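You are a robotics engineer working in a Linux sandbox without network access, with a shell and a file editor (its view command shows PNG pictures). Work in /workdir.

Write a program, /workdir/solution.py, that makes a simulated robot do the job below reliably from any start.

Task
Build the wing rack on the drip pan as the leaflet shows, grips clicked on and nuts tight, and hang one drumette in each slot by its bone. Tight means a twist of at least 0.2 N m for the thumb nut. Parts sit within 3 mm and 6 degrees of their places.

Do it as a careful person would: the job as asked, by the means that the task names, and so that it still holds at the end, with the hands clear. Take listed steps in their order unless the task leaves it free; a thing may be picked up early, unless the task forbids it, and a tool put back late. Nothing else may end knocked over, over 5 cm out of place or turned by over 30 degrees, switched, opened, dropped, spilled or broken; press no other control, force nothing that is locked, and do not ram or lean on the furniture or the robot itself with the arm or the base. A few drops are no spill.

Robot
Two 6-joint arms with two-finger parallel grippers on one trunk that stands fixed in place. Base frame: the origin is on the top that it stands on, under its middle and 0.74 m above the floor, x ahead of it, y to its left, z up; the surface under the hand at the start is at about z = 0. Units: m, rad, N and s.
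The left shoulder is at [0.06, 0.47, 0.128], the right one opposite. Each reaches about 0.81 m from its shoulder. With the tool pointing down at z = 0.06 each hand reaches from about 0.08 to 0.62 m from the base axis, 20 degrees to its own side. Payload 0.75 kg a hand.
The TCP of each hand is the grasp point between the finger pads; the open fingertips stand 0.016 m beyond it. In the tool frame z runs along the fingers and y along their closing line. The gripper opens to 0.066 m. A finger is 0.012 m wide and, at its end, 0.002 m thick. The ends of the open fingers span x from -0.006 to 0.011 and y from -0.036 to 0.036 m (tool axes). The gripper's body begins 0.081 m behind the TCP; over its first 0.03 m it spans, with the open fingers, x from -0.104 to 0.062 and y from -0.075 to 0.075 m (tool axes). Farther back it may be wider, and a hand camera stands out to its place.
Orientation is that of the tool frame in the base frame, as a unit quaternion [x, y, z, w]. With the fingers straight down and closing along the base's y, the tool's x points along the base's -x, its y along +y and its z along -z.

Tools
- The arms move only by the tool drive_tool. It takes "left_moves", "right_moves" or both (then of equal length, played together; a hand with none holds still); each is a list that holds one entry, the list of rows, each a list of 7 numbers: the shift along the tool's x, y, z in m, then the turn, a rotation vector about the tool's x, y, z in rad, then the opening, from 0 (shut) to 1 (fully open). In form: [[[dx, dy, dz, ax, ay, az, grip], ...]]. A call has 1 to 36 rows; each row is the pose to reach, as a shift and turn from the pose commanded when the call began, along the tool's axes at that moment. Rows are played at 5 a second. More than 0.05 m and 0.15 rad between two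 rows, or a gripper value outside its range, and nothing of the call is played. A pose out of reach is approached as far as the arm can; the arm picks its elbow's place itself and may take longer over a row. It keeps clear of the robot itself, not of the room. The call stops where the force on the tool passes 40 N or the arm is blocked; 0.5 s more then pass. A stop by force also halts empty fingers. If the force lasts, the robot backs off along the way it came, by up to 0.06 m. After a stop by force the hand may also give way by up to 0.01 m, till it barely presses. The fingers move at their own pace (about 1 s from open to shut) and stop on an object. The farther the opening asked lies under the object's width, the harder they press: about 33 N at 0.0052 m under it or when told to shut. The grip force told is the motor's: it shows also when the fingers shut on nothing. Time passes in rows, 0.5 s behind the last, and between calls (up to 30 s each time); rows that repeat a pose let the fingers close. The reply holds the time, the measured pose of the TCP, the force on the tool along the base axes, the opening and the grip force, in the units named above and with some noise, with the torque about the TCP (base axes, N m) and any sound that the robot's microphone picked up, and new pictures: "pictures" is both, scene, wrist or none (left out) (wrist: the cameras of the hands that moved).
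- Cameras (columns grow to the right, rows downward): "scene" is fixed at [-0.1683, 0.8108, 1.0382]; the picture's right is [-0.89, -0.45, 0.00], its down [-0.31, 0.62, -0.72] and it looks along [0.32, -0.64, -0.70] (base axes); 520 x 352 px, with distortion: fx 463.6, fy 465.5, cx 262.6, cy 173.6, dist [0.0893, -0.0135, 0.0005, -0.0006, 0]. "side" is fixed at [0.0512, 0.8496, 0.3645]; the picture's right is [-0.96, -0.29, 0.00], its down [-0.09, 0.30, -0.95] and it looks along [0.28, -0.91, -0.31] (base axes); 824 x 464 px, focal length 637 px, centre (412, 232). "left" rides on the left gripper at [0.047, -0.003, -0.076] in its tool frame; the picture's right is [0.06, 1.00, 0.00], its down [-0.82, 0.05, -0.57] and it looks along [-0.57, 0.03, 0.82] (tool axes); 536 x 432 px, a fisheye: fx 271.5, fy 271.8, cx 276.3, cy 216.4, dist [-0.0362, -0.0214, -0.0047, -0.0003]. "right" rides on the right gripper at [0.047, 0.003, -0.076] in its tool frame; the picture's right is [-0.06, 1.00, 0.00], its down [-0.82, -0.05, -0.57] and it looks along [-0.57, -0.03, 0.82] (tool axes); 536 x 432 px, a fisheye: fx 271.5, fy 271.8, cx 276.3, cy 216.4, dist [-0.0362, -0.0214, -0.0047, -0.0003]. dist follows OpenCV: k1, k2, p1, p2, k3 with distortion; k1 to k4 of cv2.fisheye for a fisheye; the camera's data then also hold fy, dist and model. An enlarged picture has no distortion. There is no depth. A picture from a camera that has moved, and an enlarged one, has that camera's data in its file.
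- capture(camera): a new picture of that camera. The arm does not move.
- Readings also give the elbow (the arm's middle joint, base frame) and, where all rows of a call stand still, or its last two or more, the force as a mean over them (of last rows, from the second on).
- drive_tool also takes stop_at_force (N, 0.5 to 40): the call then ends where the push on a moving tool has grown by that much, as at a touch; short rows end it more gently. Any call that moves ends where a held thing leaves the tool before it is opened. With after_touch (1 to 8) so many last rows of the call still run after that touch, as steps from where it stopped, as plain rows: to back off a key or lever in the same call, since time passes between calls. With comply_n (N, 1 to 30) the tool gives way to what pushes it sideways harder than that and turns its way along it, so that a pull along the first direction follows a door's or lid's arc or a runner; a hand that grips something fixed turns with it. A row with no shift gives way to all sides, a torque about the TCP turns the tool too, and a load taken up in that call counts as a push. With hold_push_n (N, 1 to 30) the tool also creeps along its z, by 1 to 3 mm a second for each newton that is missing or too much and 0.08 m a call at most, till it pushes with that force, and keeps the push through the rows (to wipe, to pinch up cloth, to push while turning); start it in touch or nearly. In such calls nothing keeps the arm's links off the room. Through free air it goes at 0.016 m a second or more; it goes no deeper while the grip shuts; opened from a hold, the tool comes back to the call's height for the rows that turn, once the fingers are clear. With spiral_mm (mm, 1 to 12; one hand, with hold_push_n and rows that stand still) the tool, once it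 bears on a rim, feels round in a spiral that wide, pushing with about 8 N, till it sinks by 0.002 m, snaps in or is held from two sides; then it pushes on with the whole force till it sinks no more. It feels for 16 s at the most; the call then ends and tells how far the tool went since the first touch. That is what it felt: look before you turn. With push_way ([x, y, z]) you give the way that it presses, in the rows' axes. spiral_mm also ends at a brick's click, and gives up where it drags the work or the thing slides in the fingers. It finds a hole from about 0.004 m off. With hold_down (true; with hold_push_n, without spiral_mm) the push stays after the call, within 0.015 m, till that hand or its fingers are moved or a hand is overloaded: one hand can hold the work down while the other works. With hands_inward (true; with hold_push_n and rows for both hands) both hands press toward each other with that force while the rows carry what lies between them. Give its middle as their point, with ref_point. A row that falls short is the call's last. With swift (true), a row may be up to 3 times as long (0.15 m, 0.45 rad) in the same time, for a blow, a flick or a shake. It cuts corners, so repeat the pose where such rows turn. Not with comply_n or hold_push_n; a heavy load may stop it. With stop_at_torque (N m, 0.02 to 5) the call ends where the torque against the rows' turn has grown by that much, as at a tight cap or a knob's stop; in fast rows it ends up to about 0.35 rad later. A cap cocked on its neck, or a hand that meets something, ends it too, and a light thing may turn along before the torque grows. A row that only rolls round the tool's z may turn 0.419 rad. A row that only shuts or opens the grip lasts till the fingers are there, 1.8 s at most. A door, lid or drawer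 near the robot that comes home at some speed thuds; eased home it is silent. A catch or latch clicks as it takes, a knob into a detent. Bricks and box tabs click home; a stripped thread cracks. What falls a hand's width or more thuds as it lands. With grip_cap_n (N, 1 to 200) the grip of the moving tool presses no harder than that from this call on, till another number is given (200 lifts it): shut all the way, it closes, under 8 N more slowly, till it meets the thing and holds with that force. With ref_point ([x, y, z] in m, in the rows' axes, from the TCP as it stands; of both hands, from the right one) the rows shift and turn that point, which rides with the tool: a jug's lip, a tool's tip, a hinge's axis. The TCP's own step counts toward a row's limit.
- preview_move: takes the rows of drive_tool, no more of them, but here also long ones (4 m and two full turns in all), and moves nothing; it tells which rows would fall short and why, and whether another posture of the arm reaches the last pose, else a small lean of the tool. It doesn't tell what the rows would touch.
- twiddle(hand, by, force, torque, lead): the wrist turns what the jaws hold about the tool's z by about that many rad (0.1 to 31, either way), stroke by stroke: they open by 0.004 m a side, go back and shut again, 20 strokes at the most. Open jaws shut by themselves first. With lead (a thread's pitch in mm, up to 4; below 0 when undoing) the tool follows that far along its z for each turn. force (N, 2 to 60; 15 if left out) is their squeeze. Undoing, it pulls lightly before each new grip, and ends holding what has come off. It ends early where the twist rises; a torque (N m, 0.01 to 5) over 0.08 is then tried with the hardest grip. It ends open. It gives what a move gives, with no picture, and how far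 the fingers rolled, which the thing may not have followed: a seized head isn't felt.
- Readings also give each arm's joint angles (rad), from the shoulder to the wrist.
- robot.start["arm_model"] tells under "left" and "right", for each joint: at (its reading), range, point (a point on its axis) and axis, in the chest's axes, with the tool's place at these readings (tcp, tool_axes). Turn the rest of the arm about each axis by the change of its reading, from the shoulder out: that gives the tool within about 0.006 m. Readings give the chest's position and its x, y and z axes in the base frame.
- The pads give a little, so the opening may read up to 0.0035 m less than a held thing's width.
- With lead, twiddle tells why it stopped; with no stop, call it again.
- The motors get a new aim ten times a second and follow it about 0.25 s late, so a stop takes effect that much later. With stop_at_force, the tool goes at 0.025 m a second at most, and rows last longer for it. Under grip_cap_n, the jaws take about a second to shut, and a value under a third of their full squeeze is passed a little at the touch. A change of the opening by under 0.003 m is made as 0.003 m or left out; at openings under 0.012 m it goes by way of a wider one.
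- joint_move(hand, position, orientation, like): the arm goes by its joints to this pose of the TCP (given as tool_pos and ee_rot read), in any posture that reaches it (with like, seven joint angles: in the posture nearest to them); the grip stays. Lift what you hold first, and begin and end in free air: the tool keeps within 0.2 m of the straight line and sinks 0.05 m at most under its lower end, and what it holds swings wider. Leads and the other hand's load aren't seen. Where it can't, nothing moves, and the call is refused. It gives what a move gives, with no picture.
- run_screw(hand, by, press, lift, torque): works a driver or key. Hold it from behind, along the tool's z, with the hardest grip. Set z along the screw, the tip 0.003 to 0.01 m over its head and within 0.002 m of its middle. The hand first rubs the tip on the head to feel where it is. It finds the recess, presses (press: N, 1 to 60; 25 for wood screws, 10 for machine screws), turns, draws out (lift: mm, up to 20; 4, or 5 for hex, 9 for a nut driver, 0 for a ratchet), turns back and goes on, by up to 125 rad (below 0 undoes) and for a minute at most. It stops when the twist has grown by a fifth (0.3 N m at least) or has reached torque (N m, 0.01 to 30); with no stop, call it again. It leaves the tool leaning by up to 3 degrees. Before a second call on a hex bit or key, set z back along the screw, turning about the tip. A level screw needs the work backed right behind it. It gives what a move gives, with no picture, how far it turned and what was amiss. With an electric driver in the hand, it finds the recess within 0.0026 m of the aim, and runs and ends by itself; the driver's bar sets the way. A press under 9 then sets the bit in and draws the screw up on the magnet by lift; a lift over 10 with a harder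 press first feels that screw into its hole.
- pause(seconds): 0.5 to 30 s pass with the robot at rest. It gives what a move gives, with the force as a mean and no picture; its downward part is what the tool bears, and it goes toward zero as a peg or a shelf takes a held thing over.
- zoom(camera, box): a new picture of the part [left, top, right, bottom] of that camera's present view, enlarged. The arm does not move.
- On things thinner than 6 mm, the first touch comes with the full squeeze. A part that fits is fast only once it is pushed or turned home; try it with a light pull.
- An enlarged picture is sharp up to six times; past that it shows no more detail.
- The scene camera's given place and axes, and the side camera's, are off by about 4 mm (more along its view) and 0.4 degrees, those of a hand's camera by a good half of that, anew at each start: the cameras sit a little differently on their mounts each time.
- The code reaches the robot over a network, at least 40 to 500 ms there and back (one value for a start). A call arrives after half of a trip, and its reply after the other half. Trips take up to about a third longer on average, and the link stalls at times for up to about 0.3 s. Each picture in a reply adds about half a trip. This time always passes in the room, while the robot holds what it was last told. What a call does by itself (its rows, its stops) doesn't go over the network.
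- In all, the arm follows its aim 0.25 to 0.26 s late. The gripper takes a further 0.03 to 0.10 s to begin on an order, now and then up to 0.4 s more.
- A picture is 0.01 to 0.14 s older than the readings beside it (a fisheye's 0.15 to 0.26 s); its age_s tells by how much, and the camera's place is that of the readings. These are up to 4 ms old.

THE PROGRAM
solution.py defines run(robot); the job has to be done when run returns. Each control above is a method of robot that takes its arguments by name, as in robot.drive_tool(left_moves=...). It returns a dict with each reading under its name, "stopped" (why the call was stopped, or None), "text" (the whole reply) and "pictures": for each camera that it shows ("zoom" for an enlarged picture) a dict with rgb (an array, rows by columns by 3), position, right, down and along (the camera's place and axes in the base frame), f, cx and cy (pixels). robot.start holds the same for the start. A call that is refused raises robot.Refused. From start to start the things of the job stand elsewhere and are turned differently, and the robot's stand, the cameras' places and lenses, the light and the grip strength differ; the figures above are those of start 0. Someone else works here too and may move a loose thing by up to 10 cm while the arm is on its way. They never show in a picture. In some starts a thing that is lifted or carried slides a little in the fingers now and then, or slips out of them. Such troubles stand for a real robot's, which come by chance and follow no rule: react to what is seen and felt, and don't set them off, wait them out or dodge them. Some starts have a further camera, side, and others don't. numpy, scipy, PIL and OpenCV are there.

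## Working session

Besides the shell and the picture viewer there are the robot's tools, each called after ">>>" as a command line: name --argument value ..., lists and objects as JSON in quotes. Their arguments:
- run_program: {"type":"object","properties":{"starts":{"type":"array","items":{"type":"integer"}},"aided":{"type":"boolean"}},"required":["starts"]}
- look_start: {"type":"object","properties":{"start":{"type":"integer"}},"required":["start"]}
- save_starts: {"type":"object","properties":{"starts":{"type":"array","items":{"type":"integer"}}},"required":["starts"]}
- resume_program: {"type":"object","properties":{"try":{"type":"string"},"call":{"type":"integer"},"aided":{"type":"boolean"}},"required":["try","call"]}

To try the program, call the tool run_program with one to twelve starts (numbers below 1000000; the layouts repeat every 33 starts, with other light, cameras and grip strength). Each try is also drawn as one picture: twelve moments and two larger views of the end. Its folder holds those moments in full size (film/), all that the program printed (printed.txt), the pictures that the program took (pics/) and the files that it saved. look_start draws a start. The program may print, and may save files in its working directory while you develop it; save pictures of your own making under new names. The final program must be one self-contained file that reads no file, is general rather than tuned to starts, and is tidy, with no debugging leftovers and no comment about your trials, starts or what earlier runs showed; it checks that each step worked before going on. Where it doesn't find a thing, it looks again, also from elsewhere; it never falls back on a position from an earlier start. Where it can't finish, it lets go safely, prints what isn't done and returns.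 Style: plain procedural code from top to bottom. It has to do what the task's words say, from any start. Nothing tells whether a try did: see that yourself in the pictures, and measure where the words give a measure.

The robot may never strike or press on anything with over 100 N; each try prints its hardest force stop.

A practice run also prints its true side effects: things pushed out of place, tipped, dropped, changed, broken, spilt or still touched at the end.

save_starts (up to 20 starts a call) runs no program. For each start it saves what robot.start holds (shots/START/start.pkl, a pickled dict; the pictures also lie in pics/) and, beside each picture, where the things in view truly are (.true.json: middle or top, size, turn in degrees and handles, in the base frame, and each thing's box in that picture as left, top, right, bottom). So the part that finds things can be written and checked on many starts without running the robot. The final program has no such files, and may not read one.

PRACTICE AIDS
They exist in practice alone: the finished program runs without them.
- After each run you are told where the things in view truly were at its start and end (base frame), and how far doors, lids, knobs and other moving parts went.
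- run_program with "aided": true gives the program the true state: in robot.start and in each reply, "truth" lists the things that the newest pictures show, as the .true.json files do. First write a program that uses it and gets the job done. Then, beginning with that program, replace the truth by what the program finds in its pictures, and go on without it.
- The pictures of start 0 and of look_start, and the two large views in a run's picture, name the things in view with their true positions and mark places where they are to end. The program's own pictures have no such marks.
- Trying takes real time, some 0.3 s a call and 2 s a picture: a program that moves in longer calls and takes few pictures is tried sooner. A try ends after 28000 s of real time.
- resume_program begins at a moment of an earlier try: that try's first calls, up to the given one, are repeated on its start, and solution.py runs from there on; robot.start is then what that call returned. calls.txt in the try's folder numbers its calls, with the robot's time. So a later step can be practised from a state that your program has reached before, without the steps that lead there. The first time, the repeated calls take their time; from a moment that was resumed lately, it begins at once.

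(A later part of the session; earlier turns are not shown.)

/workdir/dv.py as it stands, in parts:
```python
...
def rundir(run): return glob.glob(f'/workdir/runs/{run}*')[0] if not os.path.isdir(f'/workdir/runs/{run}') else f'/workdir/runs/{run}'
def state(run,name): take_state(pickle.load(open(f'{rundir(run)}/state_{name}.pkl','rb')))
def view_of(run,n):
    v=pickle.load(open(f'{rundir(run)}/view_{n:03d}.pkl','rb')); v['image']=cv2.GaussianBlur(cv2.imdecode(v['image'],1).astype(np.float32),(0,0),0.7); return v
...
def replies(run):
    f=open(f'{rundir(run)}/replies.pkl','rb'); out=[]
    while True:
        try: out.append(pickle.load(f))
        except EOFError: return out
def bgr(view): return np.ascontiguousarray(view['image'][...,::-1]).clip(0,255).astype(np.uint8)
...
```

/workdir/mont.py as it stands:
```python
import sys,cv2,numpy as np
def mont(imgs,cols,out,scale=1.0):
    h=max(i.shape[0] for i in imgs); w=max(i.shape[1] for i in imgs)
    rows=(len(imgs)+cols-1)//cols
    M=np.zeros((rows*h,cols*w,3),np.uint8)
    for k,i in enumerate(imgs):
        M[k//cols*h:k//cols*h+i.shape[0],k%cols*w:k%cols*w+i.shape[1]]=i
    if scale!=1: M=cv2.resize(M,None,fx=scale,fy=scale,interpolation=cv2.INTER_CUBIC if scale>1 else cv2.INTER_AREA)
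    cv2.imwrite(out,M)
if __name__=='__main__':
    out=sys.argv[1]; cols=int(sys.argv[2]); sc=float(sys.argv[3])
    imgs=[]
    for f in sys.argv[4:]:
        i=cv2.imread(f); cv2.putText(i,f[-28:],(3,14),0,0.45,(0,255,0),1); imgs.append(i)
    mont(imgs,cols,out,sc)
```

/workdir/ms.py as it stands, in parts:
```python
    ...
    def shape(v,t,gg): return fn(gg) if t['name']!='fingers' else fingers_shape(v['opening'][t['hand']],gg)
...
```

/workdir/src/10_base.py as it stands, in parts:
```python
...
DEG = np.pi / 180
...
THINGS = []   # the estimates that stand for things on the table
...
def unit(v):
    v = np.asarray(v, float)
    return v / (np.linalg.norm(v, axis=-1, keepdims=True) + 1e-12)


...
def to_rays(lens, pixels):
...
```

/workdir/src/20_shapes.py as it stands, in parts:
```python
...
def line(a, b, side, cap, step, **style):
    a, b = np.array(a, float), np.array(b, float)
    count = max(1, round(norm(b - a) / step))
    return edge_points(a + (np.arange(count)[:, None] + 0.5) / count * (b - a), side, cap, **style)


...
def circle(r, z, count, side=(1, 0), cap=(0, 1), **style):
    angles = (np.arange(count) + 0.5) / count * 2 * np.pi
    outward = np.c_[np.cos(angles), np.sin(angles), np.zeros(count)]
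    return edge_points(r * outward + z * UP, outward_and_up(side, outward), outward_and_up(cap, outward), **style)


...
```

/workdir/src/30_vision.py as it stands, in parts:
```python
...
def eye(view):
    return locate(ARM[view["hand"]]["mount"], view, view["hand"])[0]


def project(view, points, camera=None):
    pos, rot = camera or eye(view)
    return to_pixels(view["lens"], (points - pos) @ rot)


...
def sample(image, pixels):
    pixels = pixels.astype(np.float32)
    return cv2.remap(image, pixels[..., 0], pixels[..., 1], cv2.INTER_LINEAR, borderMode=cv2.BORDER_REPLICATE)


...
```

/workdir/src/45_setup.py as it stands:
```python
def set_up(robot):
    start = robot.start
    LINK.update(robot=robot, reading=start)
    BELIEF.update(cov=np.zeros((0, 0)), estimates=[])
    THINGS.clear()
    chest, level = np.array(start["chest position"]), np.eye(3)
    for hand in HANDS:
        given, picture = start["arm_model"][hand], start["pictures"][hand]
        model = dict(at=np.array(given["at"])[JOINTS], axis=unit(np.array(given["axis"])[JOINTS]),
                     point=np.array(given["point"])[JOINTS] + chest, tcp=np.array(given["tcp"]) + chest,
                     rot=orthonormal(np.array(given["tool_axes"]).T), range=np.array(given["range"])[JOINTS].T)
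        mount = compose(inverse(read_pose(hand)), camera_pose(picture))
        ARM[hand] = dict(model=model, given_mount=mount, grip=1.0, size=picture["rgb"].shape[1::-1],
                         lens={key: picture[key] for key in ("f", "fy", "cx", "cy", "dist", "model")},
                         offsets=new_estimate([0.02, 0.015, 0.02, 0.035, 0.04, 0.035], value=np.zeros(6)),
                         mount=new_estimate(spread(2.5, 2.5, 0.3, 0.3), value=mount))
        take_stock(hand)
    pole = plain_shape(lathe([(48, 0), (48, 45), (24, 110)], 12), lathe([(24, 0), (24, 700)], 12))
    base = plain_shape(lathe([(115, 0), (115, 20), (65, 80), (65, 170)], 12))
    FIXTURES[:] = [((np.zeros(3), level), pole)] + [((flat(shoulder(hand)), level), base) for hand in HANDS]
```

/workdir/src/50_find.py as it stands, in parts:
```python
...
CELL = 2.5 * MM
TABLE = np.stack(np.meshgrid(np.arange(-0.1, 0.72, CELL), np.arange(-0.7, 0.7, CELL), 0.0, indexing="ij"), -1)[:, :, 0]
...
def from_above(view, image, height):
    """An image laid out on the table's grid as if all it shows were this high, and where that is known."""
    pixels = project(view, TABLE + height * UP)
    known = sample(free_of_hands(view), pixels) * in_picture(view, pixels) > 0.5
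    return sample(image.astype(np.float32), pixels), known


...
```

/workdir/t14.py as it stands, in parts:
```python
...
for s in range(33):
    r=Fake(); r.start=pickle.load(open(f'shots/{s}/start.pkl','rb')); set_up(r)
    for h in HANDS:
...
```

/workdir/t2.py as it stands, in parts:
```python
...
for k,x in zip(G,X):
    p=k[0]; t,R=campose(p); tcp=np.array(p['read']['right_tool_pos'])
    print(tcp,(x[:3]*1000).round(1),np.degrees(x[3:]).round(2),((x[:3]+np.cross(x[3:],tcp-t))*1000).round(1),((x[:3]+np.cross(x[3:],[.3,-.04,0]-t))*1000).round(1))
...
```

>>> run_program --starts '[0,5,9,18,23,24]'

```text
start 0: the program ran to its end; ended at 170 s after 98 calls; force stops 0; side effects: none; picture: runs/010_start0/film.png
truly, at the start (base frame, m): drip pan middle [0.373, -0.04, 0.019], turned -90.0 degrees; steam cup middle [0.094, -0.151, 0.014], turned -116.0 degrees; rack post middle [0.416, -0.235, 0.07], turned -93.0 degrees; rack post middle [0.504, -0.24, 0.07], turned -93.0 degrees; slotted rack plate middle [0.321, 0.145, 0.03], turned -90.0 degrees; glazed drumette middle [0.192, 0.358, 0.047], turned 104.0 degrees; glazed drumette middle [0.207, 0.298, 0.047], turned 171.0 degrees; glazed drumette middle [0.256, 0.374, 0.047], turned -122.0 degrees; glazed drumette middle [0.272, 0.314, 0.047], turned -55.0 degrees; glazed drumette middle [0.321, 0.391, 0.047], turned 12.0 degrees; glazed drumette middle [0.336, 0.331, 0.047], turned 79.0 degrees; glazed drumette middle [0.285, -0.425, 0.047], turned 144.0 degrees; glazed drumette middle [0.309, -0.482, 0.047], turned -149.0 degrees; glazed drumette middle [0.346, -0.4, 0.047], turned -82.0 degrees; glazed drumette middle [0.371, -0.456, 0.047], turned -15.0 degrees; glazed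 drumette middle [0.407, -0.373, 0.047], turned 52.0 degrees
truly, at the end (base frame, m): drip pan middle [0.373, -0.04, 0.019], turned -90.0 degrees; steam cup middle [0.094, -0.151, 0.014], turned -116.0 degrees; rack post middle [0.416, -0.235, 0.07], turned -93.0 degrees; rack post middle [0.504, -0.24, 0.07], turned -93.0 degrees; slotted rack plate middle [0.321, 0.145, 0.03], turned -90.0 degrees; glazed drumette middle [0.192, 0.358, 0.047], turned 104.0 degrees; glazed drumette middle [0.207, 0.298, 0.047], turned 171.0 degrees; glazed drumette middle [0.256, 0.374, 0.047], turned -122.0 degrees; glazed drumette middle [0.272, 0.314, 0.047], turned -55.0 degrees; glazed drumette middle [0.321, 0.391, 0.047], turned 12.0 degrees; glazed drumette middle [0.336, 0.331, 0.047], turned 79.0 degrees; glazed drumette middle [0.285, -0.425, 0.047], turned 144.0 degrees; glazed drumette middle [0.309, -0.482, 0.047], turned -149.0 degrees; glazed drumette middle [0.346, -0.4, 0.047], turned -82.0 degrees; glazed drumette middle [0.371, -0.456, 0.047], turned -15.0 degrees; glazed drumette middle [0.407, -0.373, 0.047], turned 52.0 degrees

start 5: the program ran to its end; ended at 52 s after 31 calls; force stops 0; side effects: none; picture: runs/010_start5/film.png
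truly, at the start (base frame, m): drip pan middle [0.316, 0.069, 0.019], turned -92.0 degrees; steam cup middle [0.108, 0.036, 0.014], turned 60.0 degrees; rack post middle [0.34, -0.16, 0.07], turned -83.0 degrees; rack post middle [0.427, -0.15, 0.07], turned -83.0 degrees; slotted rack plate middle [0.323, 0.255, 0.03], turned -90.0 degrees; glazed drumette middle [0.33, 0.499, 0.047], turned 64.0 degrees; glazed drumette middle [0.303, 0.443, 0.047], turned 131.0 degrees; glazed drumette middle [0.389, 0.47, 0.047], turned -162.0 degrees; glazed drumette middle [0.362, 0.414, 0.047], turned -95.0 degrees; glazed drumette middle [0.449, 0.441, 0.047], turned -28.0 degrees; glazed drumette middle [0.422, 0.386, 0.047], turned 39.0 degrees; glazed drumette middle [0.26, -0.303, 0.047], turned 125.0 degrees; glazed drumette middle [0.264, -0.365, 0.047], turned -168.0 degrees; glazed drumette middle [0.326, -0.299, 0.047], turned -101.0 degrees; glazed drumette middle [0.33, -0.361, 0.047], turned -34.0 degrees; glazed drumette middle [0.392, -0.294, 0.047], turned 33.0 degrees
truly, at the end (base frame, m): drip pan middle [0.316, 0.069, 0.019], turned -92.0 degrees; steam cup middle [0.108, 0.036, 0.014], turned 60.0 degrees; rack post middle [0.34, -0.16, 0.07], turned -83.0 degrees; rack post middle [0.427, -0.15, 0.07], turned -83.0 degrees; slotted rack plate middle [0.323, 0.255, 0.03], turned -90.0 degrees; glazed drumette middle [0.33, 0.499, 0.047], turned 64.0 degrees; glazed drumette middle [0.303, 0.443, 0.047], turned 131.0 degrees; glazed drumette middle [0.389, 0.47, 0.047], turned -162.0 degrees; glazed drumette middle [0.362, 0.414, 0.047], turned -95.0 degrees; glazed drumette middle [0.449, 0.441, 0.047], turned -28.0 degrees; glazed drumette middle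 [0.422, 0.386, 0.047], turned 39.0 degrees; glazed drumette middle [0.26, -0.303, 0.047], turned 125.0 degrees; glazed drumette middle [0.264, -0.365, 0.047], turned -168.0 degrees; glazed drumette middle [0.326, -0.299, 0.047], turned -101.0 degrees; glazed drumette middle [0.33, -0.361, 0.047], turned -34.0 degrees; glazed drumette middle [0.392, -0.294, 0.047], turned 33.0 degrees
130, in run
    _run(robot)
    ~~~~^^^^^^^
  File "solution.py", line 1026, in run
    travel(hand, viewpoint(hand, np.array([x, y * s, 0]), yaw * s * DEG, 0.32, pitch * DEG))
    ~~~~~~^^^^^^^^^^^^^^^^^^^^^^^^^^^^^^^^^^^^^^^^^^^^^^^^^^^^^^^^^^^^^^^^^^^^^^^^^^^^^^^^^^
  File "solution.py", line 880, in travel
    follow(hand, [pose for a, b in legs for pose in between(hand, a, b, step, ease=True)], rest)
    ~~~~~~^^^^^^^^^^^^^^^^^^^^^^^^^^^^^^^^^^^^^^^^^^^^^^^^^^^^^^^^^^^^^^^^^^^^^^^^^^^^^^^^^^^^^^
  File "solution.py", line 765, in follow
    return play(hand, commands + commands[-1:] * rest, **options)
  File "solution.py", line 754, in play
    raise Trouble(f"the {hand} hand was stopped: {reply['stopped']}")
<run_path>.Trouble: the right hand was stopped: stopped in row 5 (right hand): the arm was blocked (upper arm on something outside); the commanded pose is now the measured one

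start 9: the program ran to its end; ended at 54 s after 31 calls; force stops 0; side effects: none; picture: runs/010_start9/film.png
truly, at the start (base frame, m): drip pan middle [0.264, 0.07, 0.019], turned -89.0 degrees; steam cup middle [0.042, -0.122, 0.014], turned 37.0 degrees; rack post middle [0.313, -0.135, 0.07], turned -90.0 degrees; rack post middle [0.401, -0.135, 0.07], turned -90.0 degrees; slotted rack plate middle [0.271, 0.281, 0.03], turned -89.0 degrees; glazed drumette middle [0.241, 0.505, 0.047], turned 72.0 degrees; glazed drumette middle [0.221, 0.445, 0.047], turned 139.0 degrees; glazed drumette middle [0.303, 0.484, 0.047], turned -154.0 degrees; glazed drumette middle [0.285, 0.424, 0.047], turned -87.0 degrees; glazed drumette middle [0.367, 0.464, 0.047], turned -20.0 degrees; glazed drumette middle [0.348, 0.405, 0.047], turned 47.0 degrees; glazed drumette middle [0.147, -0.258, 0.047], turned 112.0 degrees; glazed drumette middle [0.138, -0.32, 0.047], turned 179.0 degrees; glazed drumette middle [0.213, -0.269, 0.047], turned -114.0 degrees; glazed drumette middle [0.204, -0.33, 0.047], turned -47.0 degrees; glazed drumette middle [0.279, -0.278, 0.047], turned 20.0 degrees
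truly, at the end (base frame, m): drip pan middle [0.264, 0.07, 0.019], turned -89.0 degrees; steam cup middle [0.042, -0.122, 0.014], turned 37.0 degrees; rack post middle [0.313, -0.135, 0.07], turned -90.0 degrees; rack post middle [0.401, -0.135, 0.07], turned -90.0 degrees; slotted rack plate middle [0.271, 0.281, 0.03], turned -89.0 degrees; glazed drumette middle [0.241, 0.505, 0.047], turned 72.0 degrees; glazed drumette middle [0.221, 0.445, 0.047], turned 139.0 degrees; glazed drumette middle [0.303, 0.484, 0.047], turned -154.0 degrees; glazed drumette middle [0.285, 0.424, 0.047], turned -87.0 degrees; glazed drumette middle [0.367, 0.464, 0.047], turned -20.0 degrees; glazed drumette middle [0.348, 0.405, 0.047], turned 47.0 degrees; glazed drumette middle [0.147, -0.258, 0.047], turned 112.0 degrees; glazed drumette middle [0.138, -0.32, 0.047], turned 179.0 degrees; glazed drumette middle [0.213, -0.269, 0.047], turned -114.0 degrees; glazed drumette middle [0.204, -0.33, 0.047], turned -47.0 degrees; glazed drumette middle [0.279, -0.278, 0.047], turned 20.0 degrees
130, in run
    _run(robot)
    ~~~~^^^^^^^
  File "solution.py", line 1026, in run
    travel(hand, viewpoint(hand, np.array([x, y * s, 0]), yaw * s * DEG, 0.32, pitch * DEG))
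    ~~~~~~^^^^^^^^^^^^^^^^^^^^^^^^^^^^^^^^^^^^^^^^^^^^^^^^^^^^^^^^^^^^^^^^^^^^^^^^^^^^^^^^^^
  File "solution.py", line 880, in travel
    follow(hand, [pose for a, b in legs for pose in between(hand, a, b, step, ease=True)], rest)
    ~~~~~~^^^^^^^^^^^^^^^^^^^^^^^^^^^^^^^^^^^^^^^^^^^^^^^^^^^^^^^^^^^^^^^^^^^^^^^^^^^^^^^^^^^^^^
  File "solution.py", line 765, in follow
    return play(hand, commands + commands[-1:] * rest, **options)
  File "solution.py", line 754, in play
    raise Trouble(f"the {hand} hand was stopped: {reply['stopped']}")
<run_path>.Trouble: the right hand was stopped: stopped in row 5 (right hand): the arm was blocked (upper arm on something outside); the commanded pose is now the measured one

start 18: the program ran to its end; ended at 176 s after 102 calls; force stops 0; side effects: none; picture: runs/010_start18/film.png
truly, at the start (base frame, m): drip pan middle [0.373, -0.04, 0.019], turned -90.0 degrees; steam cup middle [0.555, -0.347, 0.014], turned -25.0 degrees; rack post middle [0.413, -0.235, 0.07], turned -90.0 degrees; rack post middle [0.501, -0.235, 0.07], turned -90.0 degrees; slotted rack plate middle [0.345, 0.164, 0.03], turned -98.0 degrees; glazed drumette middle [0.35, 0.364, 0.047], turned 91.0 degrees; glazed drumette middle [0.351, 0.302, 0.047], turned 158.0 degrees; glazed drumette middle [0.416, 0.365, 0.047], turned -135.0 degrees; glazed drumette middle [0.418, 0.303, 0.047], turned -68.0 degrees; glazed drumette middle [0.482, 0.367, 0.047], turned -1.0 degrees; glazed drumette middle [0.484, 0.305, 0.047], turned 66.0 degrees; glazed drumette middle [0.237, -0.376, 0.047], turned 104.0 degrees; glazed drumette middle [0.218, -0.436, 0.047], turned 171.0 degrees; glazed drumette middle [0.3, -0.397, 0.047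], turned -122.0 degrees; glazed drumette middle [0.282, -0.456, 0.047], turned -55.0 degrees; glazed drumette middle [0.364, -0.415, 0.047], turned 12.0 degrees
truly, at the end (base frame, m): drip pan middle [0.373, -0.04, 0.019], turned -90.0 degrees; steam cup middle [0.555, -0.347, 0.014], turned -25.0 degrees; rack post middle [0.413, -0.235, 0.07], turned -90.0 degrees; rack post middle [0.501, -0.235, 0.07], turned -90.0 degrees; slotted rack plate middle [0.345, 0.164, 0.03], turned -98.0 degrees; glazed drumette middle [0.35, 0.364, 0.047], turned 91.0 degrees; glazed drumette middle [0.351, 0.302, 0.047], turned 158.0 degrees; glazed drumette middle [0.416, 0.365, 0.047], turned -135.0 degrees; glazed drumette middle [0.418, 0.303, 0.047], turned -68.0 degrees; glazed drumette middle [0.482, 0.367, 0.047], turned -1.0 degrees; glazed drumette middle [0.484, 0.305, 0.047], turned 66.0 degrees; glazed drumette middle [0.237, -0.376, 0.047], turned 104.0 degrees; glazed drumette middle [0.218, -0.436, 0.047], turned 171.0 degrees; glazed drumette middle [0.3, -0.397, 0.047], turned -122.0 degrees; glazed drumette middle [0.282, -0.456, 0.047], turned -55.0 degrees; glazed drumette middle [0.364, -0.415, 0.047], turned 12.0 degrees

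start 23: the program ran to its end; ended at 186 s after 104 calls; force stops 0; side effects: none; picture: runs/010_start23/film.png
truly, at the start (base frame, m): drip pan middle [0.35, -0.074, 0.019], turned -90.0 degrees; steam cup middle [0.177, -0.571, 0.014], turned 148.0 degrees; rack post middle [0.388, -0.272, 0.07], turned -87.0 degrees; rack post middle [0.475, -0.267, 0.07], turned -87.0 degrees; slotted rack plate middle [0.372, 0.124, 0.03], turned -91.0 degrees; glazed drumette middle [0.348, 0.311, 0.047], turned 86.0 degrees; glazed drumette middle [0.343, 0.249, 0.047], turned 153.0 degrees; glazed drumette middle [0.414, 0.306, 0.047], turned -140.0 degrees; glazed drumette middle [0.41, 0.244, 0.047], turned -73.0 degrees; glazed drumette middle [0.48, 0.301, 0.047], turned -6.0 degrees; glazed drumette middle [0.476, 0.24, 0.047], turned 61.0 degrees; glazed drumette middle [0.286, -0.396, 0.047], turned 122.0 degrees; glazed drumette middle [0.286, -0.459, 0.047], turned -171.0 degrees; glazed drumette middle [0.352, -0.397, 0.047], turned -104.0 degrees; glazed drumette middle [0.353, -0.459, 0.047], turned -37.0 degrees; glazed drumette middle [0.419, -0.395, 0.047], turned 30.0 degrees
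truly, at the end (base frame, m): drip pan middle [0.35, -0.074, 0.019], turned -90.0 degrees; steam cup middle [0.177, -0.571, 0.014], turned 148.0 degrees; rack post middle [0.388, -0.272, 0.07], turned -87.0 degrees; rack post middle [0.475, -0.267, 0.07], turned -87.0 degrees; slotted rack plate middle [0.372, 0.124, 0.03], turned -91.0 degrees; glazed drumette middle [0.348, 0.311, 0.047], turned 86.0 degrees; glazed drumette middle [0.343, 0.249, 0.047], turned 153.0 degrees; glazed drumette middle [0.414, 0.306, 0.047], turned -140.0 degrees; glazed drumette middle [0.41, 0.244, 0.047], turned -73.0 degrees; glazed drumette middle [0.48, 0.301, 0.047], turned -6.0 degrees; glazed drumette middle [0.476, 0.24, 0.047], turned 61.0 degrees; glazed drumette middle [0.286, -0.396, 0.047], turned 122.0 degrees; glazed drumette middle [0.286, -0.459, 0.047], turned -171.0 degrees; glazed drumette middle [0.352, -0.397, 0.047], turned -104.0 degrees; glazed drumette middle [0.353, -0.459, 0.047], turned -37.0 degrees; glazed drumette middle [0.419, -0.395, 0.047], turned 30.0 degrees

start 24: the program ran to its end; ended at 56 s after 31 calls; force stops 0; side effects: none; picture: runs/010_start24/film.png
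truly, at the start (base frame, m): drip pan middle [0.359, 0.061, 0.019], turned -86.0 degrees; steam cup middle [0.59, -0.366, 0.014], turned -108.0 degrees; rack post middle [0.37, -0.129, 0.07], turned -90.0 degrees; rack post middle [0.458, -0.128, 0.07], turned -90.0 degrees; slotted rack plate middle [0.38, 0.264, 0.03], turned -91.0 degrees; glazed drumette middle [0.354, 0.448, 0.047], turned 89.0 degrees; glazed drumette middle [0.352, 0.386, 0.047], turned 156.0 degrees; glazed drumette middle [0.419, 0.446, 0.047], turned -137.0 degrees; glazed drumette middle [0.419, 0.384, 0.047], turned -70.0 degrees; glazed drumette middle [0.486, 0.446, 0.047], turned -3.0 degrees; glazed drumette middle [0.485, 0.384, 0.047], turned 64.0 degrees; glazed drumette middle [0.218, -0.298, 0.047], turned 134.0 degrees; glazed drumette middle [0.232, -0.359, 0.047], turned -159.0 degrees; glazed drumette middle [0.283, -0.284, 0.047], turned -92.0 degrees; glazed drumette middle [0.297, -0.344, 0.047], turned -25.0 degrees; glazed drumette middle [0.348, -0.269, 0.047], turned 42.0 degrees
truly, at the end (base frame, m): drip pan middle [0.359, 0.061, 0.019], turned -86.0 degrees; steam cup middle [0.59, -0.366, 0.014], turned -108.0 degrees; rack post middle [0.37, -0.129, 0.07], turned -90.0 degrees; rack post middle [0.458, -0.128, 0.07], turned -90.0 degrees; slotted rack plate middle [0.38, 0.264, 0.03], turned -91.0 degrees; glazed drumette middle [0.354, 0.448, 0.047], turned 89.0 degrees; glazed drumette middle [0.352, 0.386, 0.047], turned 156.0 degrees; glazed drumette middle [0.419, 0.446, 0.047], turned -137.0 degrees; glazed drumette middle [0.419, 0.384, 0.047], turned -70.0 degrees; glazed drumette middle [0.486, 0.446, 0.047], turned -3.0 degrees; glazed drumette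 middle [0.485, 0.384, 0.047], turned 64.0 degrees; glazed drumette middle [0.218, -0.298, 0.047], turned 134.0 degrees; glazed drumette middle [0.232, -0.359, 0.047], turned -159.0 degrees; glazed drumette middle [0.283, -0.284, 0.047], turned -92.0 degrees; glazed drumette middle [0.297, -0.344, 0.047], turned -25.0 degrees; glazed drumette middle [0.348, -0.269, 0.047], turned 42.0 degrees
130, in run
    _run(robot)
    ~~~~^^^^^^^
  File "solution.py", line 1026, in run
    travel(hand, viewpoint(hand, np.array([x, y * s, 0]), yaw * s * DEG, 0.32, pitch * DEG))
    ~~~~~~^^^^^^^^^^^^^^^^^^^^^^^^^^^^^^^^^^^^^^^^^^^^^^^^^^^^^^^^^^^^^^^^^^^^^^^^^^^^^^^^^^
  File "solution.py", line 880, in travel
    follow(hand, [pose for a, b in legs for pose in between(hand, a, b, step, ease=True)], rest)
    ~~~~~~^^^^^^^^^^^^^^^^^^^^^^^^^^^^^^^^^^^^^^^^^^^^^^^^^^^^^^^^^^^^^^^^^^^^^^^^^^^^^^^^^^^^^^
  File "solution.py", line 765, in follow
    return play(hand, commands + commands[-1:] * rest, **options)
  File "solution.py", line 754, in play
    raise Trouble(f"the {hand} hand was stopped: {reply['stopped']}")
<run_path>.Trouble: the right hand was stopped: stopped in row 5 (right hand): the arm was blocked (upper arm on something outside); the commanded pose is now the measured one
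```

```bash
cd /workdir && cat runs/010_start0/log.txt | cut -c1-200; python - <<'E'
from dv import *
for s in (5,9,24):
    R=replies(f'010_start{s}')
    for r in R[-2:]: print(s,r[0],r[3]['right_tool_pos'],r[3]['right_joint angles'],r[3]['right_elbow'],r[3]['right_ft_force'],r[3]['stopped'])
E
```

```text
   6   10.5 pan guess [ 0.4 -0.   0. ] 0.00 0.99
   6   10.5 fit 001_1 pan 0.70 d[ -9.7 -11.3  -0. ] r[ 0. -0.  1.] 
   8   13.6 fit 002_2 pan 0.70 d[-0.4 -1.9  0. ] r[-0.  -0.  -1.2] 
  10   17.3 fit 003_3 pan 0.63 d[-2.  -0.9  0. ] r[-0.  -0.   0.1] 
  12   21.0 fit 004_4 pan 0.63 d[ 0.5  0.2 -0. ] r[ 0.  -0.  -0.4] 
  14   26.4 fit 005_5 pan 0.54 d[-0.7  0.2 -0. ] r[-0.  -0.   0.2] 
  16   29.8 fit 006_6 pan 0.63 d[ 0.  -0.3 -0. ] r[-0.  -0.   0.1] 
  18   34.5 fit 007_7 pan 0.64 d[-0.6 -0.4  0. ] r[-0.   0.   0.1] 
  20   38.1 fit 008_8 pan 0.67 d[-0.1  0.1  0. ] r[-0. -0.  0.] 
  22   41.8 fit 009_9 pan 0.56 d[ 0. -0.  0.] r[-0. -0. -0.] 
  22   41.8 calibrated right 9 [ 0.4 -1.2 -1.6 -3.2 37.8 22.3] [367.2 -39.3   0. ] -0.13
  24   44.3 fit 010_10 pan 0.72 d[-0.1  0.   0. ] r[-0.  -0.   0.1] 
  26   46.7 fit 011_11 pan 0.70 d[0.  0.1 0. ] r[-0. -0.  0.] 
  28   49.1 fit 012_12 pan 0.62 d[-0.2 -0.2  0. ] r[-0.  0. -0.] 
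  30   51.6 fit 013_13 pan 0.63 d[ 0.1  0.1 -0. ] r[ 0. -0.  0.] 
  32   55.7 fit 014_14 pan 0.51 d[ 0.  -0.1  0. ] r[ 0. -0.  0.] 
  34   59.9 fit 015_15 pan 0.64 d[ 0. -0. -0.] r[-0. -0. -0.] 
  36   64.0 fit 016_16 pan 0.62 d[-0.  0. -0.] r[0. 0. 0.] 
  38   66.6 fit 017_17 pan 0.63 d[-0.  0. -0.] r[-0. -0.  0.] 
  39   66.6 0.59 every row is in reach
  40   66.6 0.60 every row is in reach
  41   66.6 0.60 every row is in reach
  42   66.6 0.61 right hand would fall short: row 1 (row 1: the arm is stretched; short by 0.007 m and 0.035 rad; no clear posture reaches the last pose from here; it does with the tool turned by [0.0
  44   72.2 settle [ 0.8 -1.  -1.9] [ 0.2 -0.  -1.1] 1.00
  45   74.3   down [-0.3  0.1 -2.1]
  47   77.6 settle [ 1.   0.  -0.4] [-0.1  0.4 -2.1] 1.10
  48   79.6   down [-1.4 -1.  -3.6]
  51   83.9 settle [-1.8 -0.5 -2.2] [ 0.1 -0.5  1.6] 2.10
  52   86.0   down [-0.1 -0.6 -1.4]
  58   93.6 settle [ 2.5  0.1 -0.2] [0.3 0.3 1.9] 5.20
  59   95.6   down [-1.7 -1.  -0.4]
  61   98.9 settle [1.3 2.1 0.1] [ 0.1 -0.5 -2.5] 1.00
  62  101.0   down [-1.1 -1.5 -4.6]
  65  109.7 fit 018_18 pan 0.70 d[ 5.2 -3.7 -0. ] r[ 0.  -0.  -0.7] 
  67  112.7 fit 019_19 pan 0.68 d[-2.   1.4 -0. ] r[-0.   0.   0.3] 
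  69  116.4 fit 020_20 pan 0.67 d[-0.7  0.5 -0. ] r[ 0.  -0.   0.1] 
  71  120.1 fit 021_21 pan 0.58 d[-0.5  0.3  0. ] r[ 0.  -0.   0.1] 
  73  125.4 fit 022_22 pan 0.59 d[-0.2  0.1  0. ] r[ 0. -0.  0.] 
  75  128.7 fit 023_23 pan 0.64 d[ 0.1 -0.1  0. ] r[ 0.  0. -0.] 
  77  133.5 fit 024_24 pan 0.69 d[ 0.1 -0.2 -0. ] r[-0.  0. -0.] 
  79  137.0 fit 025_25 pan 0.69 d[-0. -0.  0.] r[0. 0. 0.] 
  81  140.8 fit 026_26 pan 0.61 d[-0.1  0.   0. ] r[0. 0. 0.] 
  81  140.8 calibrated left 9 [-9.2 -5.4  3.5 22.1 21.1 26.7] [368.9 -40.9   0. ] -0.22
  83  143.7 fit 027_27 pan 0.69 d[-0.2 -0.1  0. ] r[-0.  0.  0.] 
  85  146.1 fit 028_28 pan 0.64 d[-0.1 -0.1  0. ] r[0. 0. 0.] 
  87  148.5 fit 029_29 pan 0.63 d[-0.4  0.2  0. ] r[0.  0.  0.1] 
  89  151.1 fit 030_30 pan 0.58 d[-0.4  0.2  0. ] r[0. 0. 0.] 
  91  155.1 fit 031_31 pan 0.48 d[ 0.  -0.2  0. ] r[-0.  0.  0.] 
  93  159.3 fit 032_32 pan 0.15 d[0. 0. 0.] r[0. 0. 0.] REJECTED
  95  163.3 fit 033_33 pan 0.58 d[ 0. -0. -0.] r[-0.  0. -0.] 
  97  166.3 fit 034_34 pan 0.66 d[-0. -0. -0.] r[-0.  0.  0.] 
  98  170.0 state surveyed
  98  170.0 end real 221.98 cpu 5.63
  98  170.0 state endTraceback (most recent call last):
  File "<stdin>", line 4, in <module>
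KeyError: 'right_tool_pos'
```

View /workdir/runs/010_start5/film.png

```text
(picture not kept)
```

```bash
cd /workdir && python - <<'E'
from dv import *
np.set_printoptions(precision=3)
for s in (5,9,24,0,18,23):
    R=[r for r in replies(f'010_start{s}') if 'right_elbow' in r[3]]
    r=min(R,key=lambda r:r[3]['right_elbow'][1]); print(s,r[0],r[3]['right_tool_pos'],r[3]['right_joint angles'],r[3]['right_elbow'],r[3]['right_ft_force'],r[3]['stopped'])
    state(f'010_start{s}','end'); print('   pan',THINGS[0]['value'][0])
for s in (0,5,9,23):
    st=pickle.load(open(f'shots/{s}/start.pkl','rb')); print({k:v for k,v in st.items() if k.endswith(('pos','elbow'))}, st['pictures']['scene']['position'])
E
grep -h -E "settle|down" runs/010_start18/log.txt runs/010_start23/log.txt
```

```text
5 31 [0.0479, -0.2828, 0.2411] [1.564, -0.572, 0.0, 2.051, 0.068, 1.658, 1.124] [0.0589, -0.5831, 0.4119] [-0.4, -0.5, -1.7] stopped in row 5 (right hand): the arm was blocked (upper arm on something outside); the commanded pose is now the measured one
   pan [0.319 0.063 0.   ]
9 31 [0.0472, -0.283, 0.2379] [1.585, -0.565, 0.0, 2.056, 0.051, 1.658, 1.288] [0.0617, -0.58, 0.413] [-0.5, 1.3, -0.1] stopped in row 5 (right hand): the arm was blocked (upper arm on something outside); the commanded pose is now the measured one
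   pan [0.275 0.065 0.   ]
24 31 [0.0653, -0.2812, 0.2405] [1.62, -0.539, 0.0, 2.032, -0.073, 1.688, 1.332] [0.0649, -0.5731, 0.4159] [-0.7, -0.6, -1.4] stopped in row 5 (right hand): the arm was blocked (upper arm on something outside); the commanded pose is now the measured one
   pan [ 0.365  0.065 -0.   ]
0 29 [0.0184, -0.2144, 0.2423] [1.731, -0.354, 0.0, 1.885, 0.002, 1.574, 1.709] [0.068, -0.517, 0.4299] [0.7, -0.7, -0.5] None
   pan [ 0.368 -0.041  0.   ]
18 29 [0.0066, -0.231, 0.241] [1.703, -0.361, 0.0, 1.901, 0.106, 1.63, 1.773] [0.0671, -0.52, 0.4298] [1.2, -1.6, -1.2] None
   pan [ 0.371 -0.038 -0.   ]
23 29 [0.0323, -0.2253, 0.2398] [1.724, -0.358, 0.0, 1.899, -0.051, 1.623, 1.646] [0.0679, -0.519, 0.4302] [0.1, -1.7, -1.4] None
   pan [ 0.35  -0.071  0.   ]
{'left_tool_pos': [0.3458, 0.0641, 0.2066], 'left_elbow': [0.179, 0.302, 0.3541], 'right_tool_pos': [0.2902, -0.3018, 0.3395], 'right_elbow': [0.066, -0.4652, 0.434]} [-0.168  0.811  1.038]
{'left_tool_pos': [0.3387, 0.0981, 0.2075], 'left_elbow': [0.1621, 0.3339, 0.3821], 'right_tool_pos': [0.3295, -0.1224, 0.2076], 'right_elbow': [0.1489, -0.3559, 0.3981]} [-0.407  0.789  1.041]
{'left_tool_pos': [0.3302, 0.125, 0.2077], 'left_elbow': [0.1481, 0.3579, 0.3989], 'right_tool_pos': [0.3361, -0.1019, 0.2284], 'right_elbow': [0.1611, -0.3361, 0.3838]} [-0.291  0.805  1.16 ]
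{'left_tool_pos': [0.3966, 0.4718, 0.287], 'left_elbow': [0.106, 0.4699, 0.43], 'right_tool_pos': [0.322, -0.2675, 0.2928], 'right_elbow': [0.0929, -0.4449, 0.4311]} [-0.091  0.981  0.972]
  44   73.2 settle [-1.4  0.6 -1.2] [0.2 0.5 0.1] 1.00
  45   75.3   down [ 0.7 -0.5 -1.8]
  47   78.6 settle [ 1.1 -0.7 -0.8] [ 0.2 -0.5 -0.7] 1.10
  48   80.7   down [-0.5 -0.8 -2.1]
  52   86.1 settle [ 1.5  0.1 -1.5] [ 0.1  0.3 -1.1] 3.20
  53   88.1   down [-0.4  0.4 -2.5]
  57   93.6 settle [ 0.6 -0.2 -1.2] [-0.6  0.  -1.3] 3.20
  58   95.6   down [-0.6 -0.1 -2. ]
  65  104.3 settle [ 0.8 -0.2 -1.9] [0.4 0.  0.9] 6.30
  66  106.3   down [-0.2 -0.3 -1.8]
  45   76.5 settle [-1.5 -0.3 -0.7] [ 0.5 -0.2  0.4] 2.20
  46   78.7   down [-0.5  0.1 -1.8]
  50   84.4 settle [ 1.5  0.5 -0.2] [-0.3 -0.2 -2.3] 3.40
  51   86.5   down [-0.7 -0.6 -1.1]
  53   90.1 settle [ 1.  -0.6  2. ] [ 0.4 -0.3  0.2] 1.20
  54   92.2   down [-1.3 -0.5 -1.3]
  57   96.8 settle [ 1.4 -1.  -1. ] [-0.5 -0.  -0.9] 2.30
  58   99.0   down [-0.   0.4 -1.4]
  67  110.4 settle [ 1.4  0.5 -0.7] [-0.8 -0.8 -1. ] 9.10
  68  112.5   down [ 0.9  1.6 -1.9]
```

```bash
cd /workdir && cat > t20.py <<'E'
from dv import *
ims=[]
for s in (0,5,9,18,23,24):
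    run=f'010_start{s}'; state(run,'end'); N=len(glob.glob(rundir(run)+'/view_*'))
    best=np.full(TABLE.shape[:2],-1.0); M=np.zeros(TABLE.shape)
    for n in range(1,N+1):
        v=view_of(run,n); T,k=from_above(v,v['image'],0.004); c=eye(v)[0]; q=unit(c-TABLE)[...,2]*k
        M[q>best]=T[q>best]; best=np.maximum(best,q)
    I=np.ascontiguousarray(M[::-1,::-1,::-1]).astype(np.uint8)
    for x in np.arange(0,.71,.1): cv2.line(I,(0,int((.72-x)/CELL)),(8,int((.72-x)/CELL)),(0,255,0))
    cv2.putText(I,str(s),(12,16),0,.5,(0,255,0)); ims.append(I)
mont(ims,2,'v/a.png',1.5)
E
python t20.py
```

```text
(no output)
```

View /workdir/v/a.png

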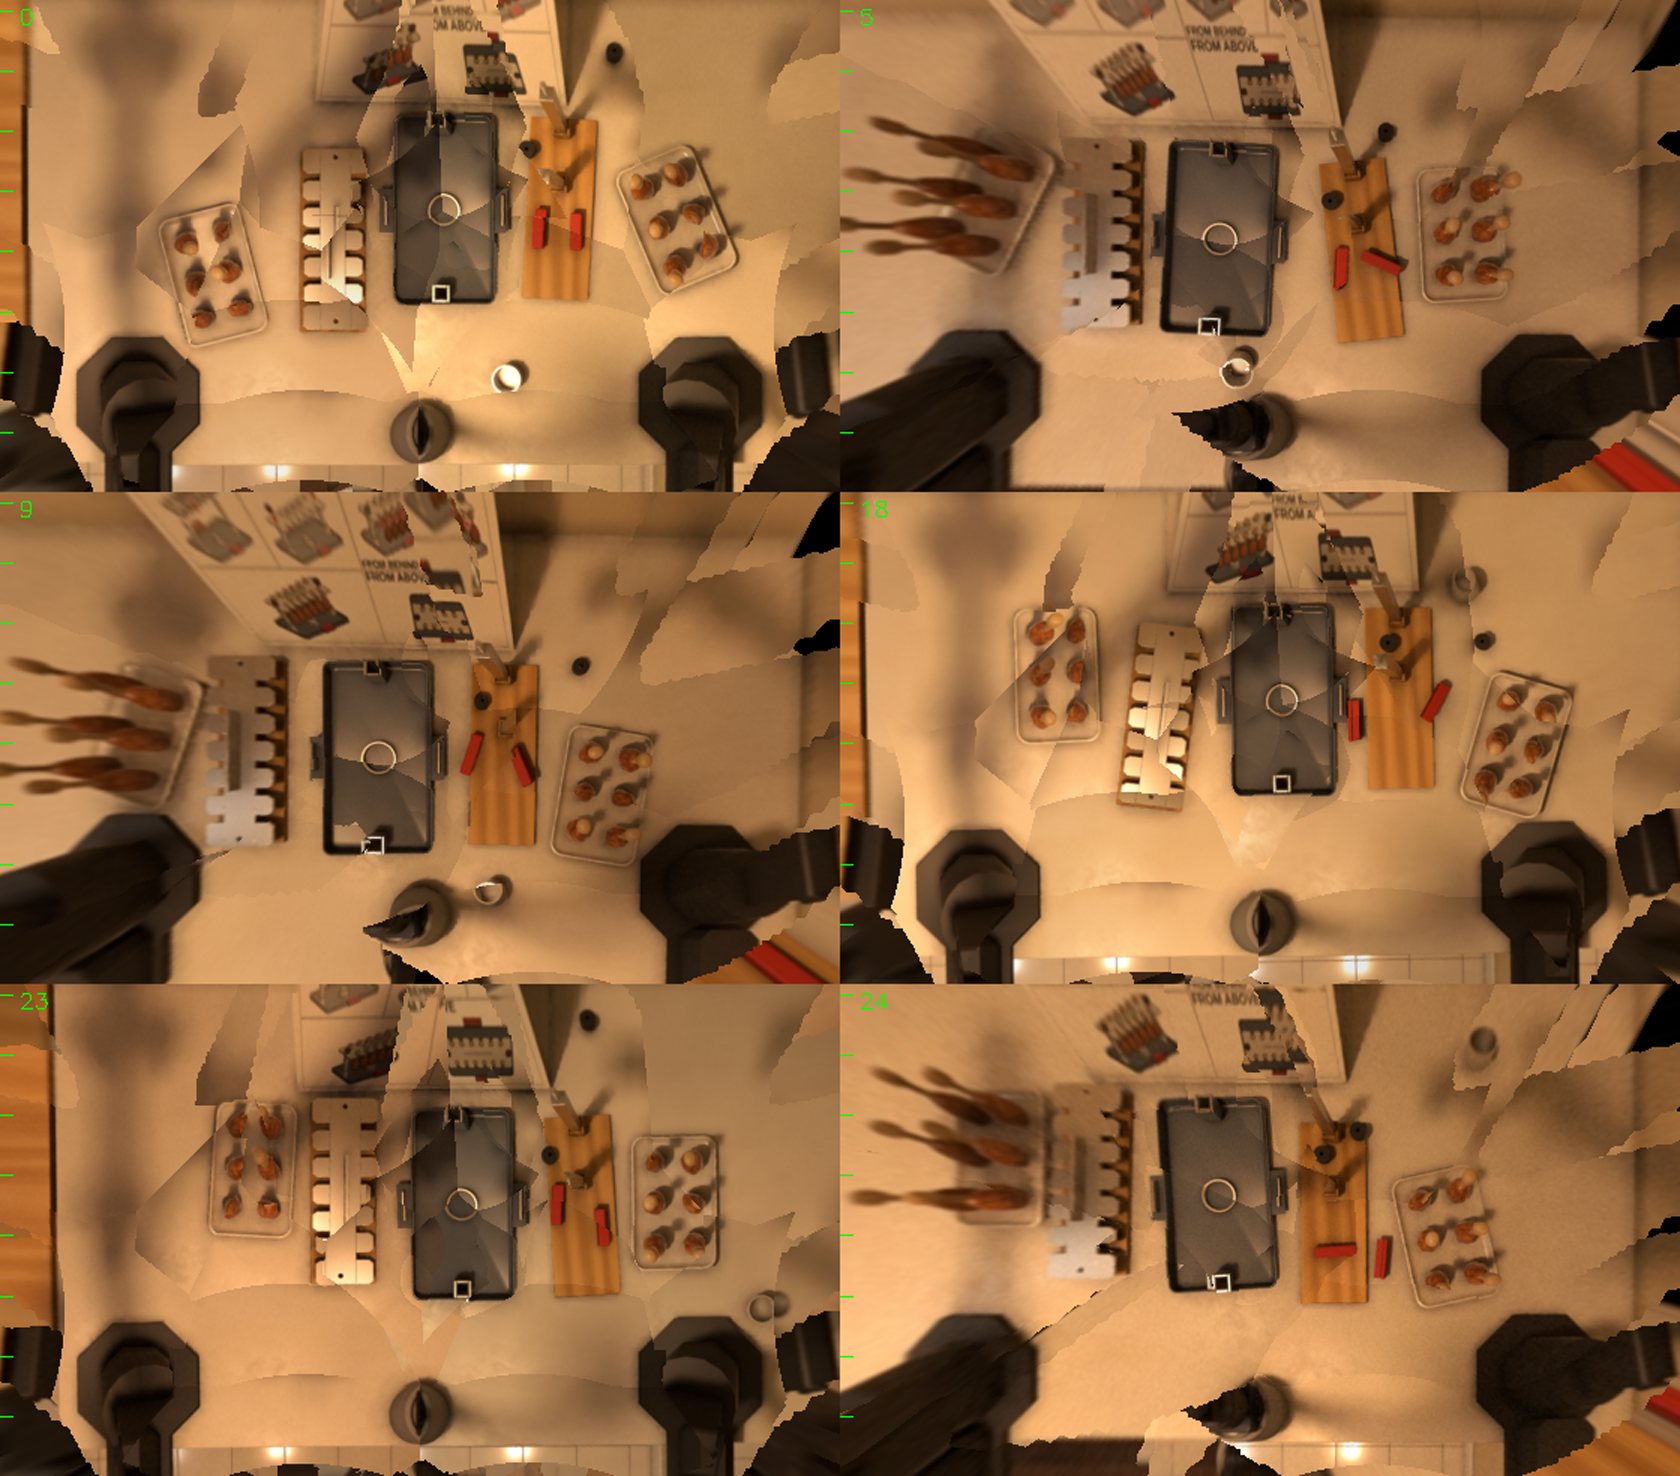

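```bash
cd /workdir && cat > t21.py <<'E'
from dv import *
run='010_start0'; state(run,'end')
ims=[]
for n in (5,9,10,11,27,28):
    v=view_of(run,n); I=bgr(v)
    for x,y,z in [(.548,.165,0),(.548,-.245,0),(.548+.15,.165,.26),(.548+.15,-.245,.26)]:
        u=project(v,np.array([x,y,z])); cv2.circle(I,(int(u[0]),int(u[1])),3,(0,255,0),1)
    cv2.putText(I,str(n),(3,16),0,.5,(0,255,0)); ims.append(I)
mont(ims,3,'v/a.png',1.1)
E
python t21.py
```

```text
(no output)
```

View /workdir/v/a.png

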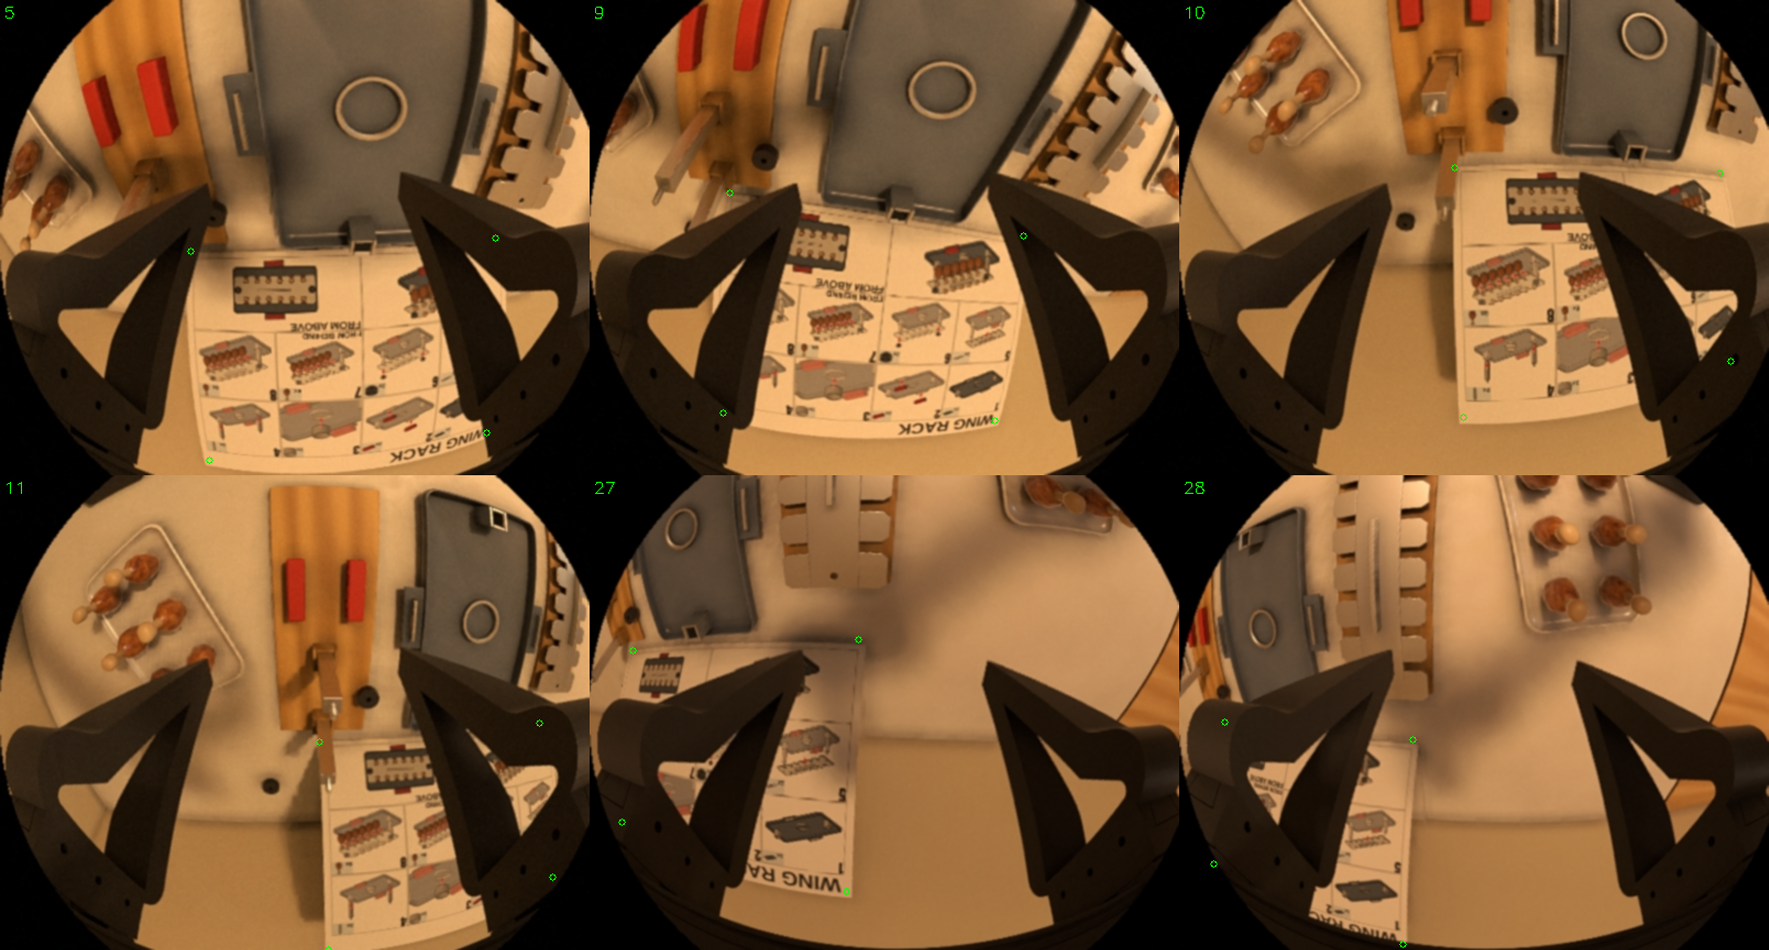

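```bash
cd /workdir && cat > t22.py <<'E'
from dv import *
run='010_start0'; state(run,'end')
V={n:view_of(run,n) for n in (5,9,10,11,27,28)}
def tri(obs):
    A=np.zeros((3,3));b=np.zeros(3)
    for n,(x,y) in obs:
        k=list(V).index(n); u=np.array([x/1.1-536*(k%3),y/1.1-432*(k//3)]); c=eye(V[n]); d=c[1]@to_rays(V[n]['lens'],u); P=np.eye(3)-np.outer(d,d); A+=P; b+=P@c[0]
    return np.linalg.solve(A,b)*1000
print(tri([(5,(207,464)),(10,(1460,423))]),tri([(9,(998,426)),(27,(851,897))]),tri([(27,(865,646)),(28,(1418,745))]),tri([(10,(1456,170)),(11,(320,743))]))
ims=[]
for n in (9,10,27):
    a=30*DEG; s,t=np.mgrid[0.33:-0.03:-0.0008,0.24:-0.24:-0.0008]; P=np.stack([.546+s*np.sin(a),-.04+t,.003+s*np.cos(a)],-1)
    ims.append(sample(V[n]['image'],project(V[n],P))[...,::-1].astype(np.uint8))
mont(ims,3,'v/a.png')
E
python t22.py
```

```text
[ 697.51 -249.57  267.26] [696.6  170.93 268.4 ] [552.34 173.59   5.65] [ 554.7  -244.56   -4.85]
```

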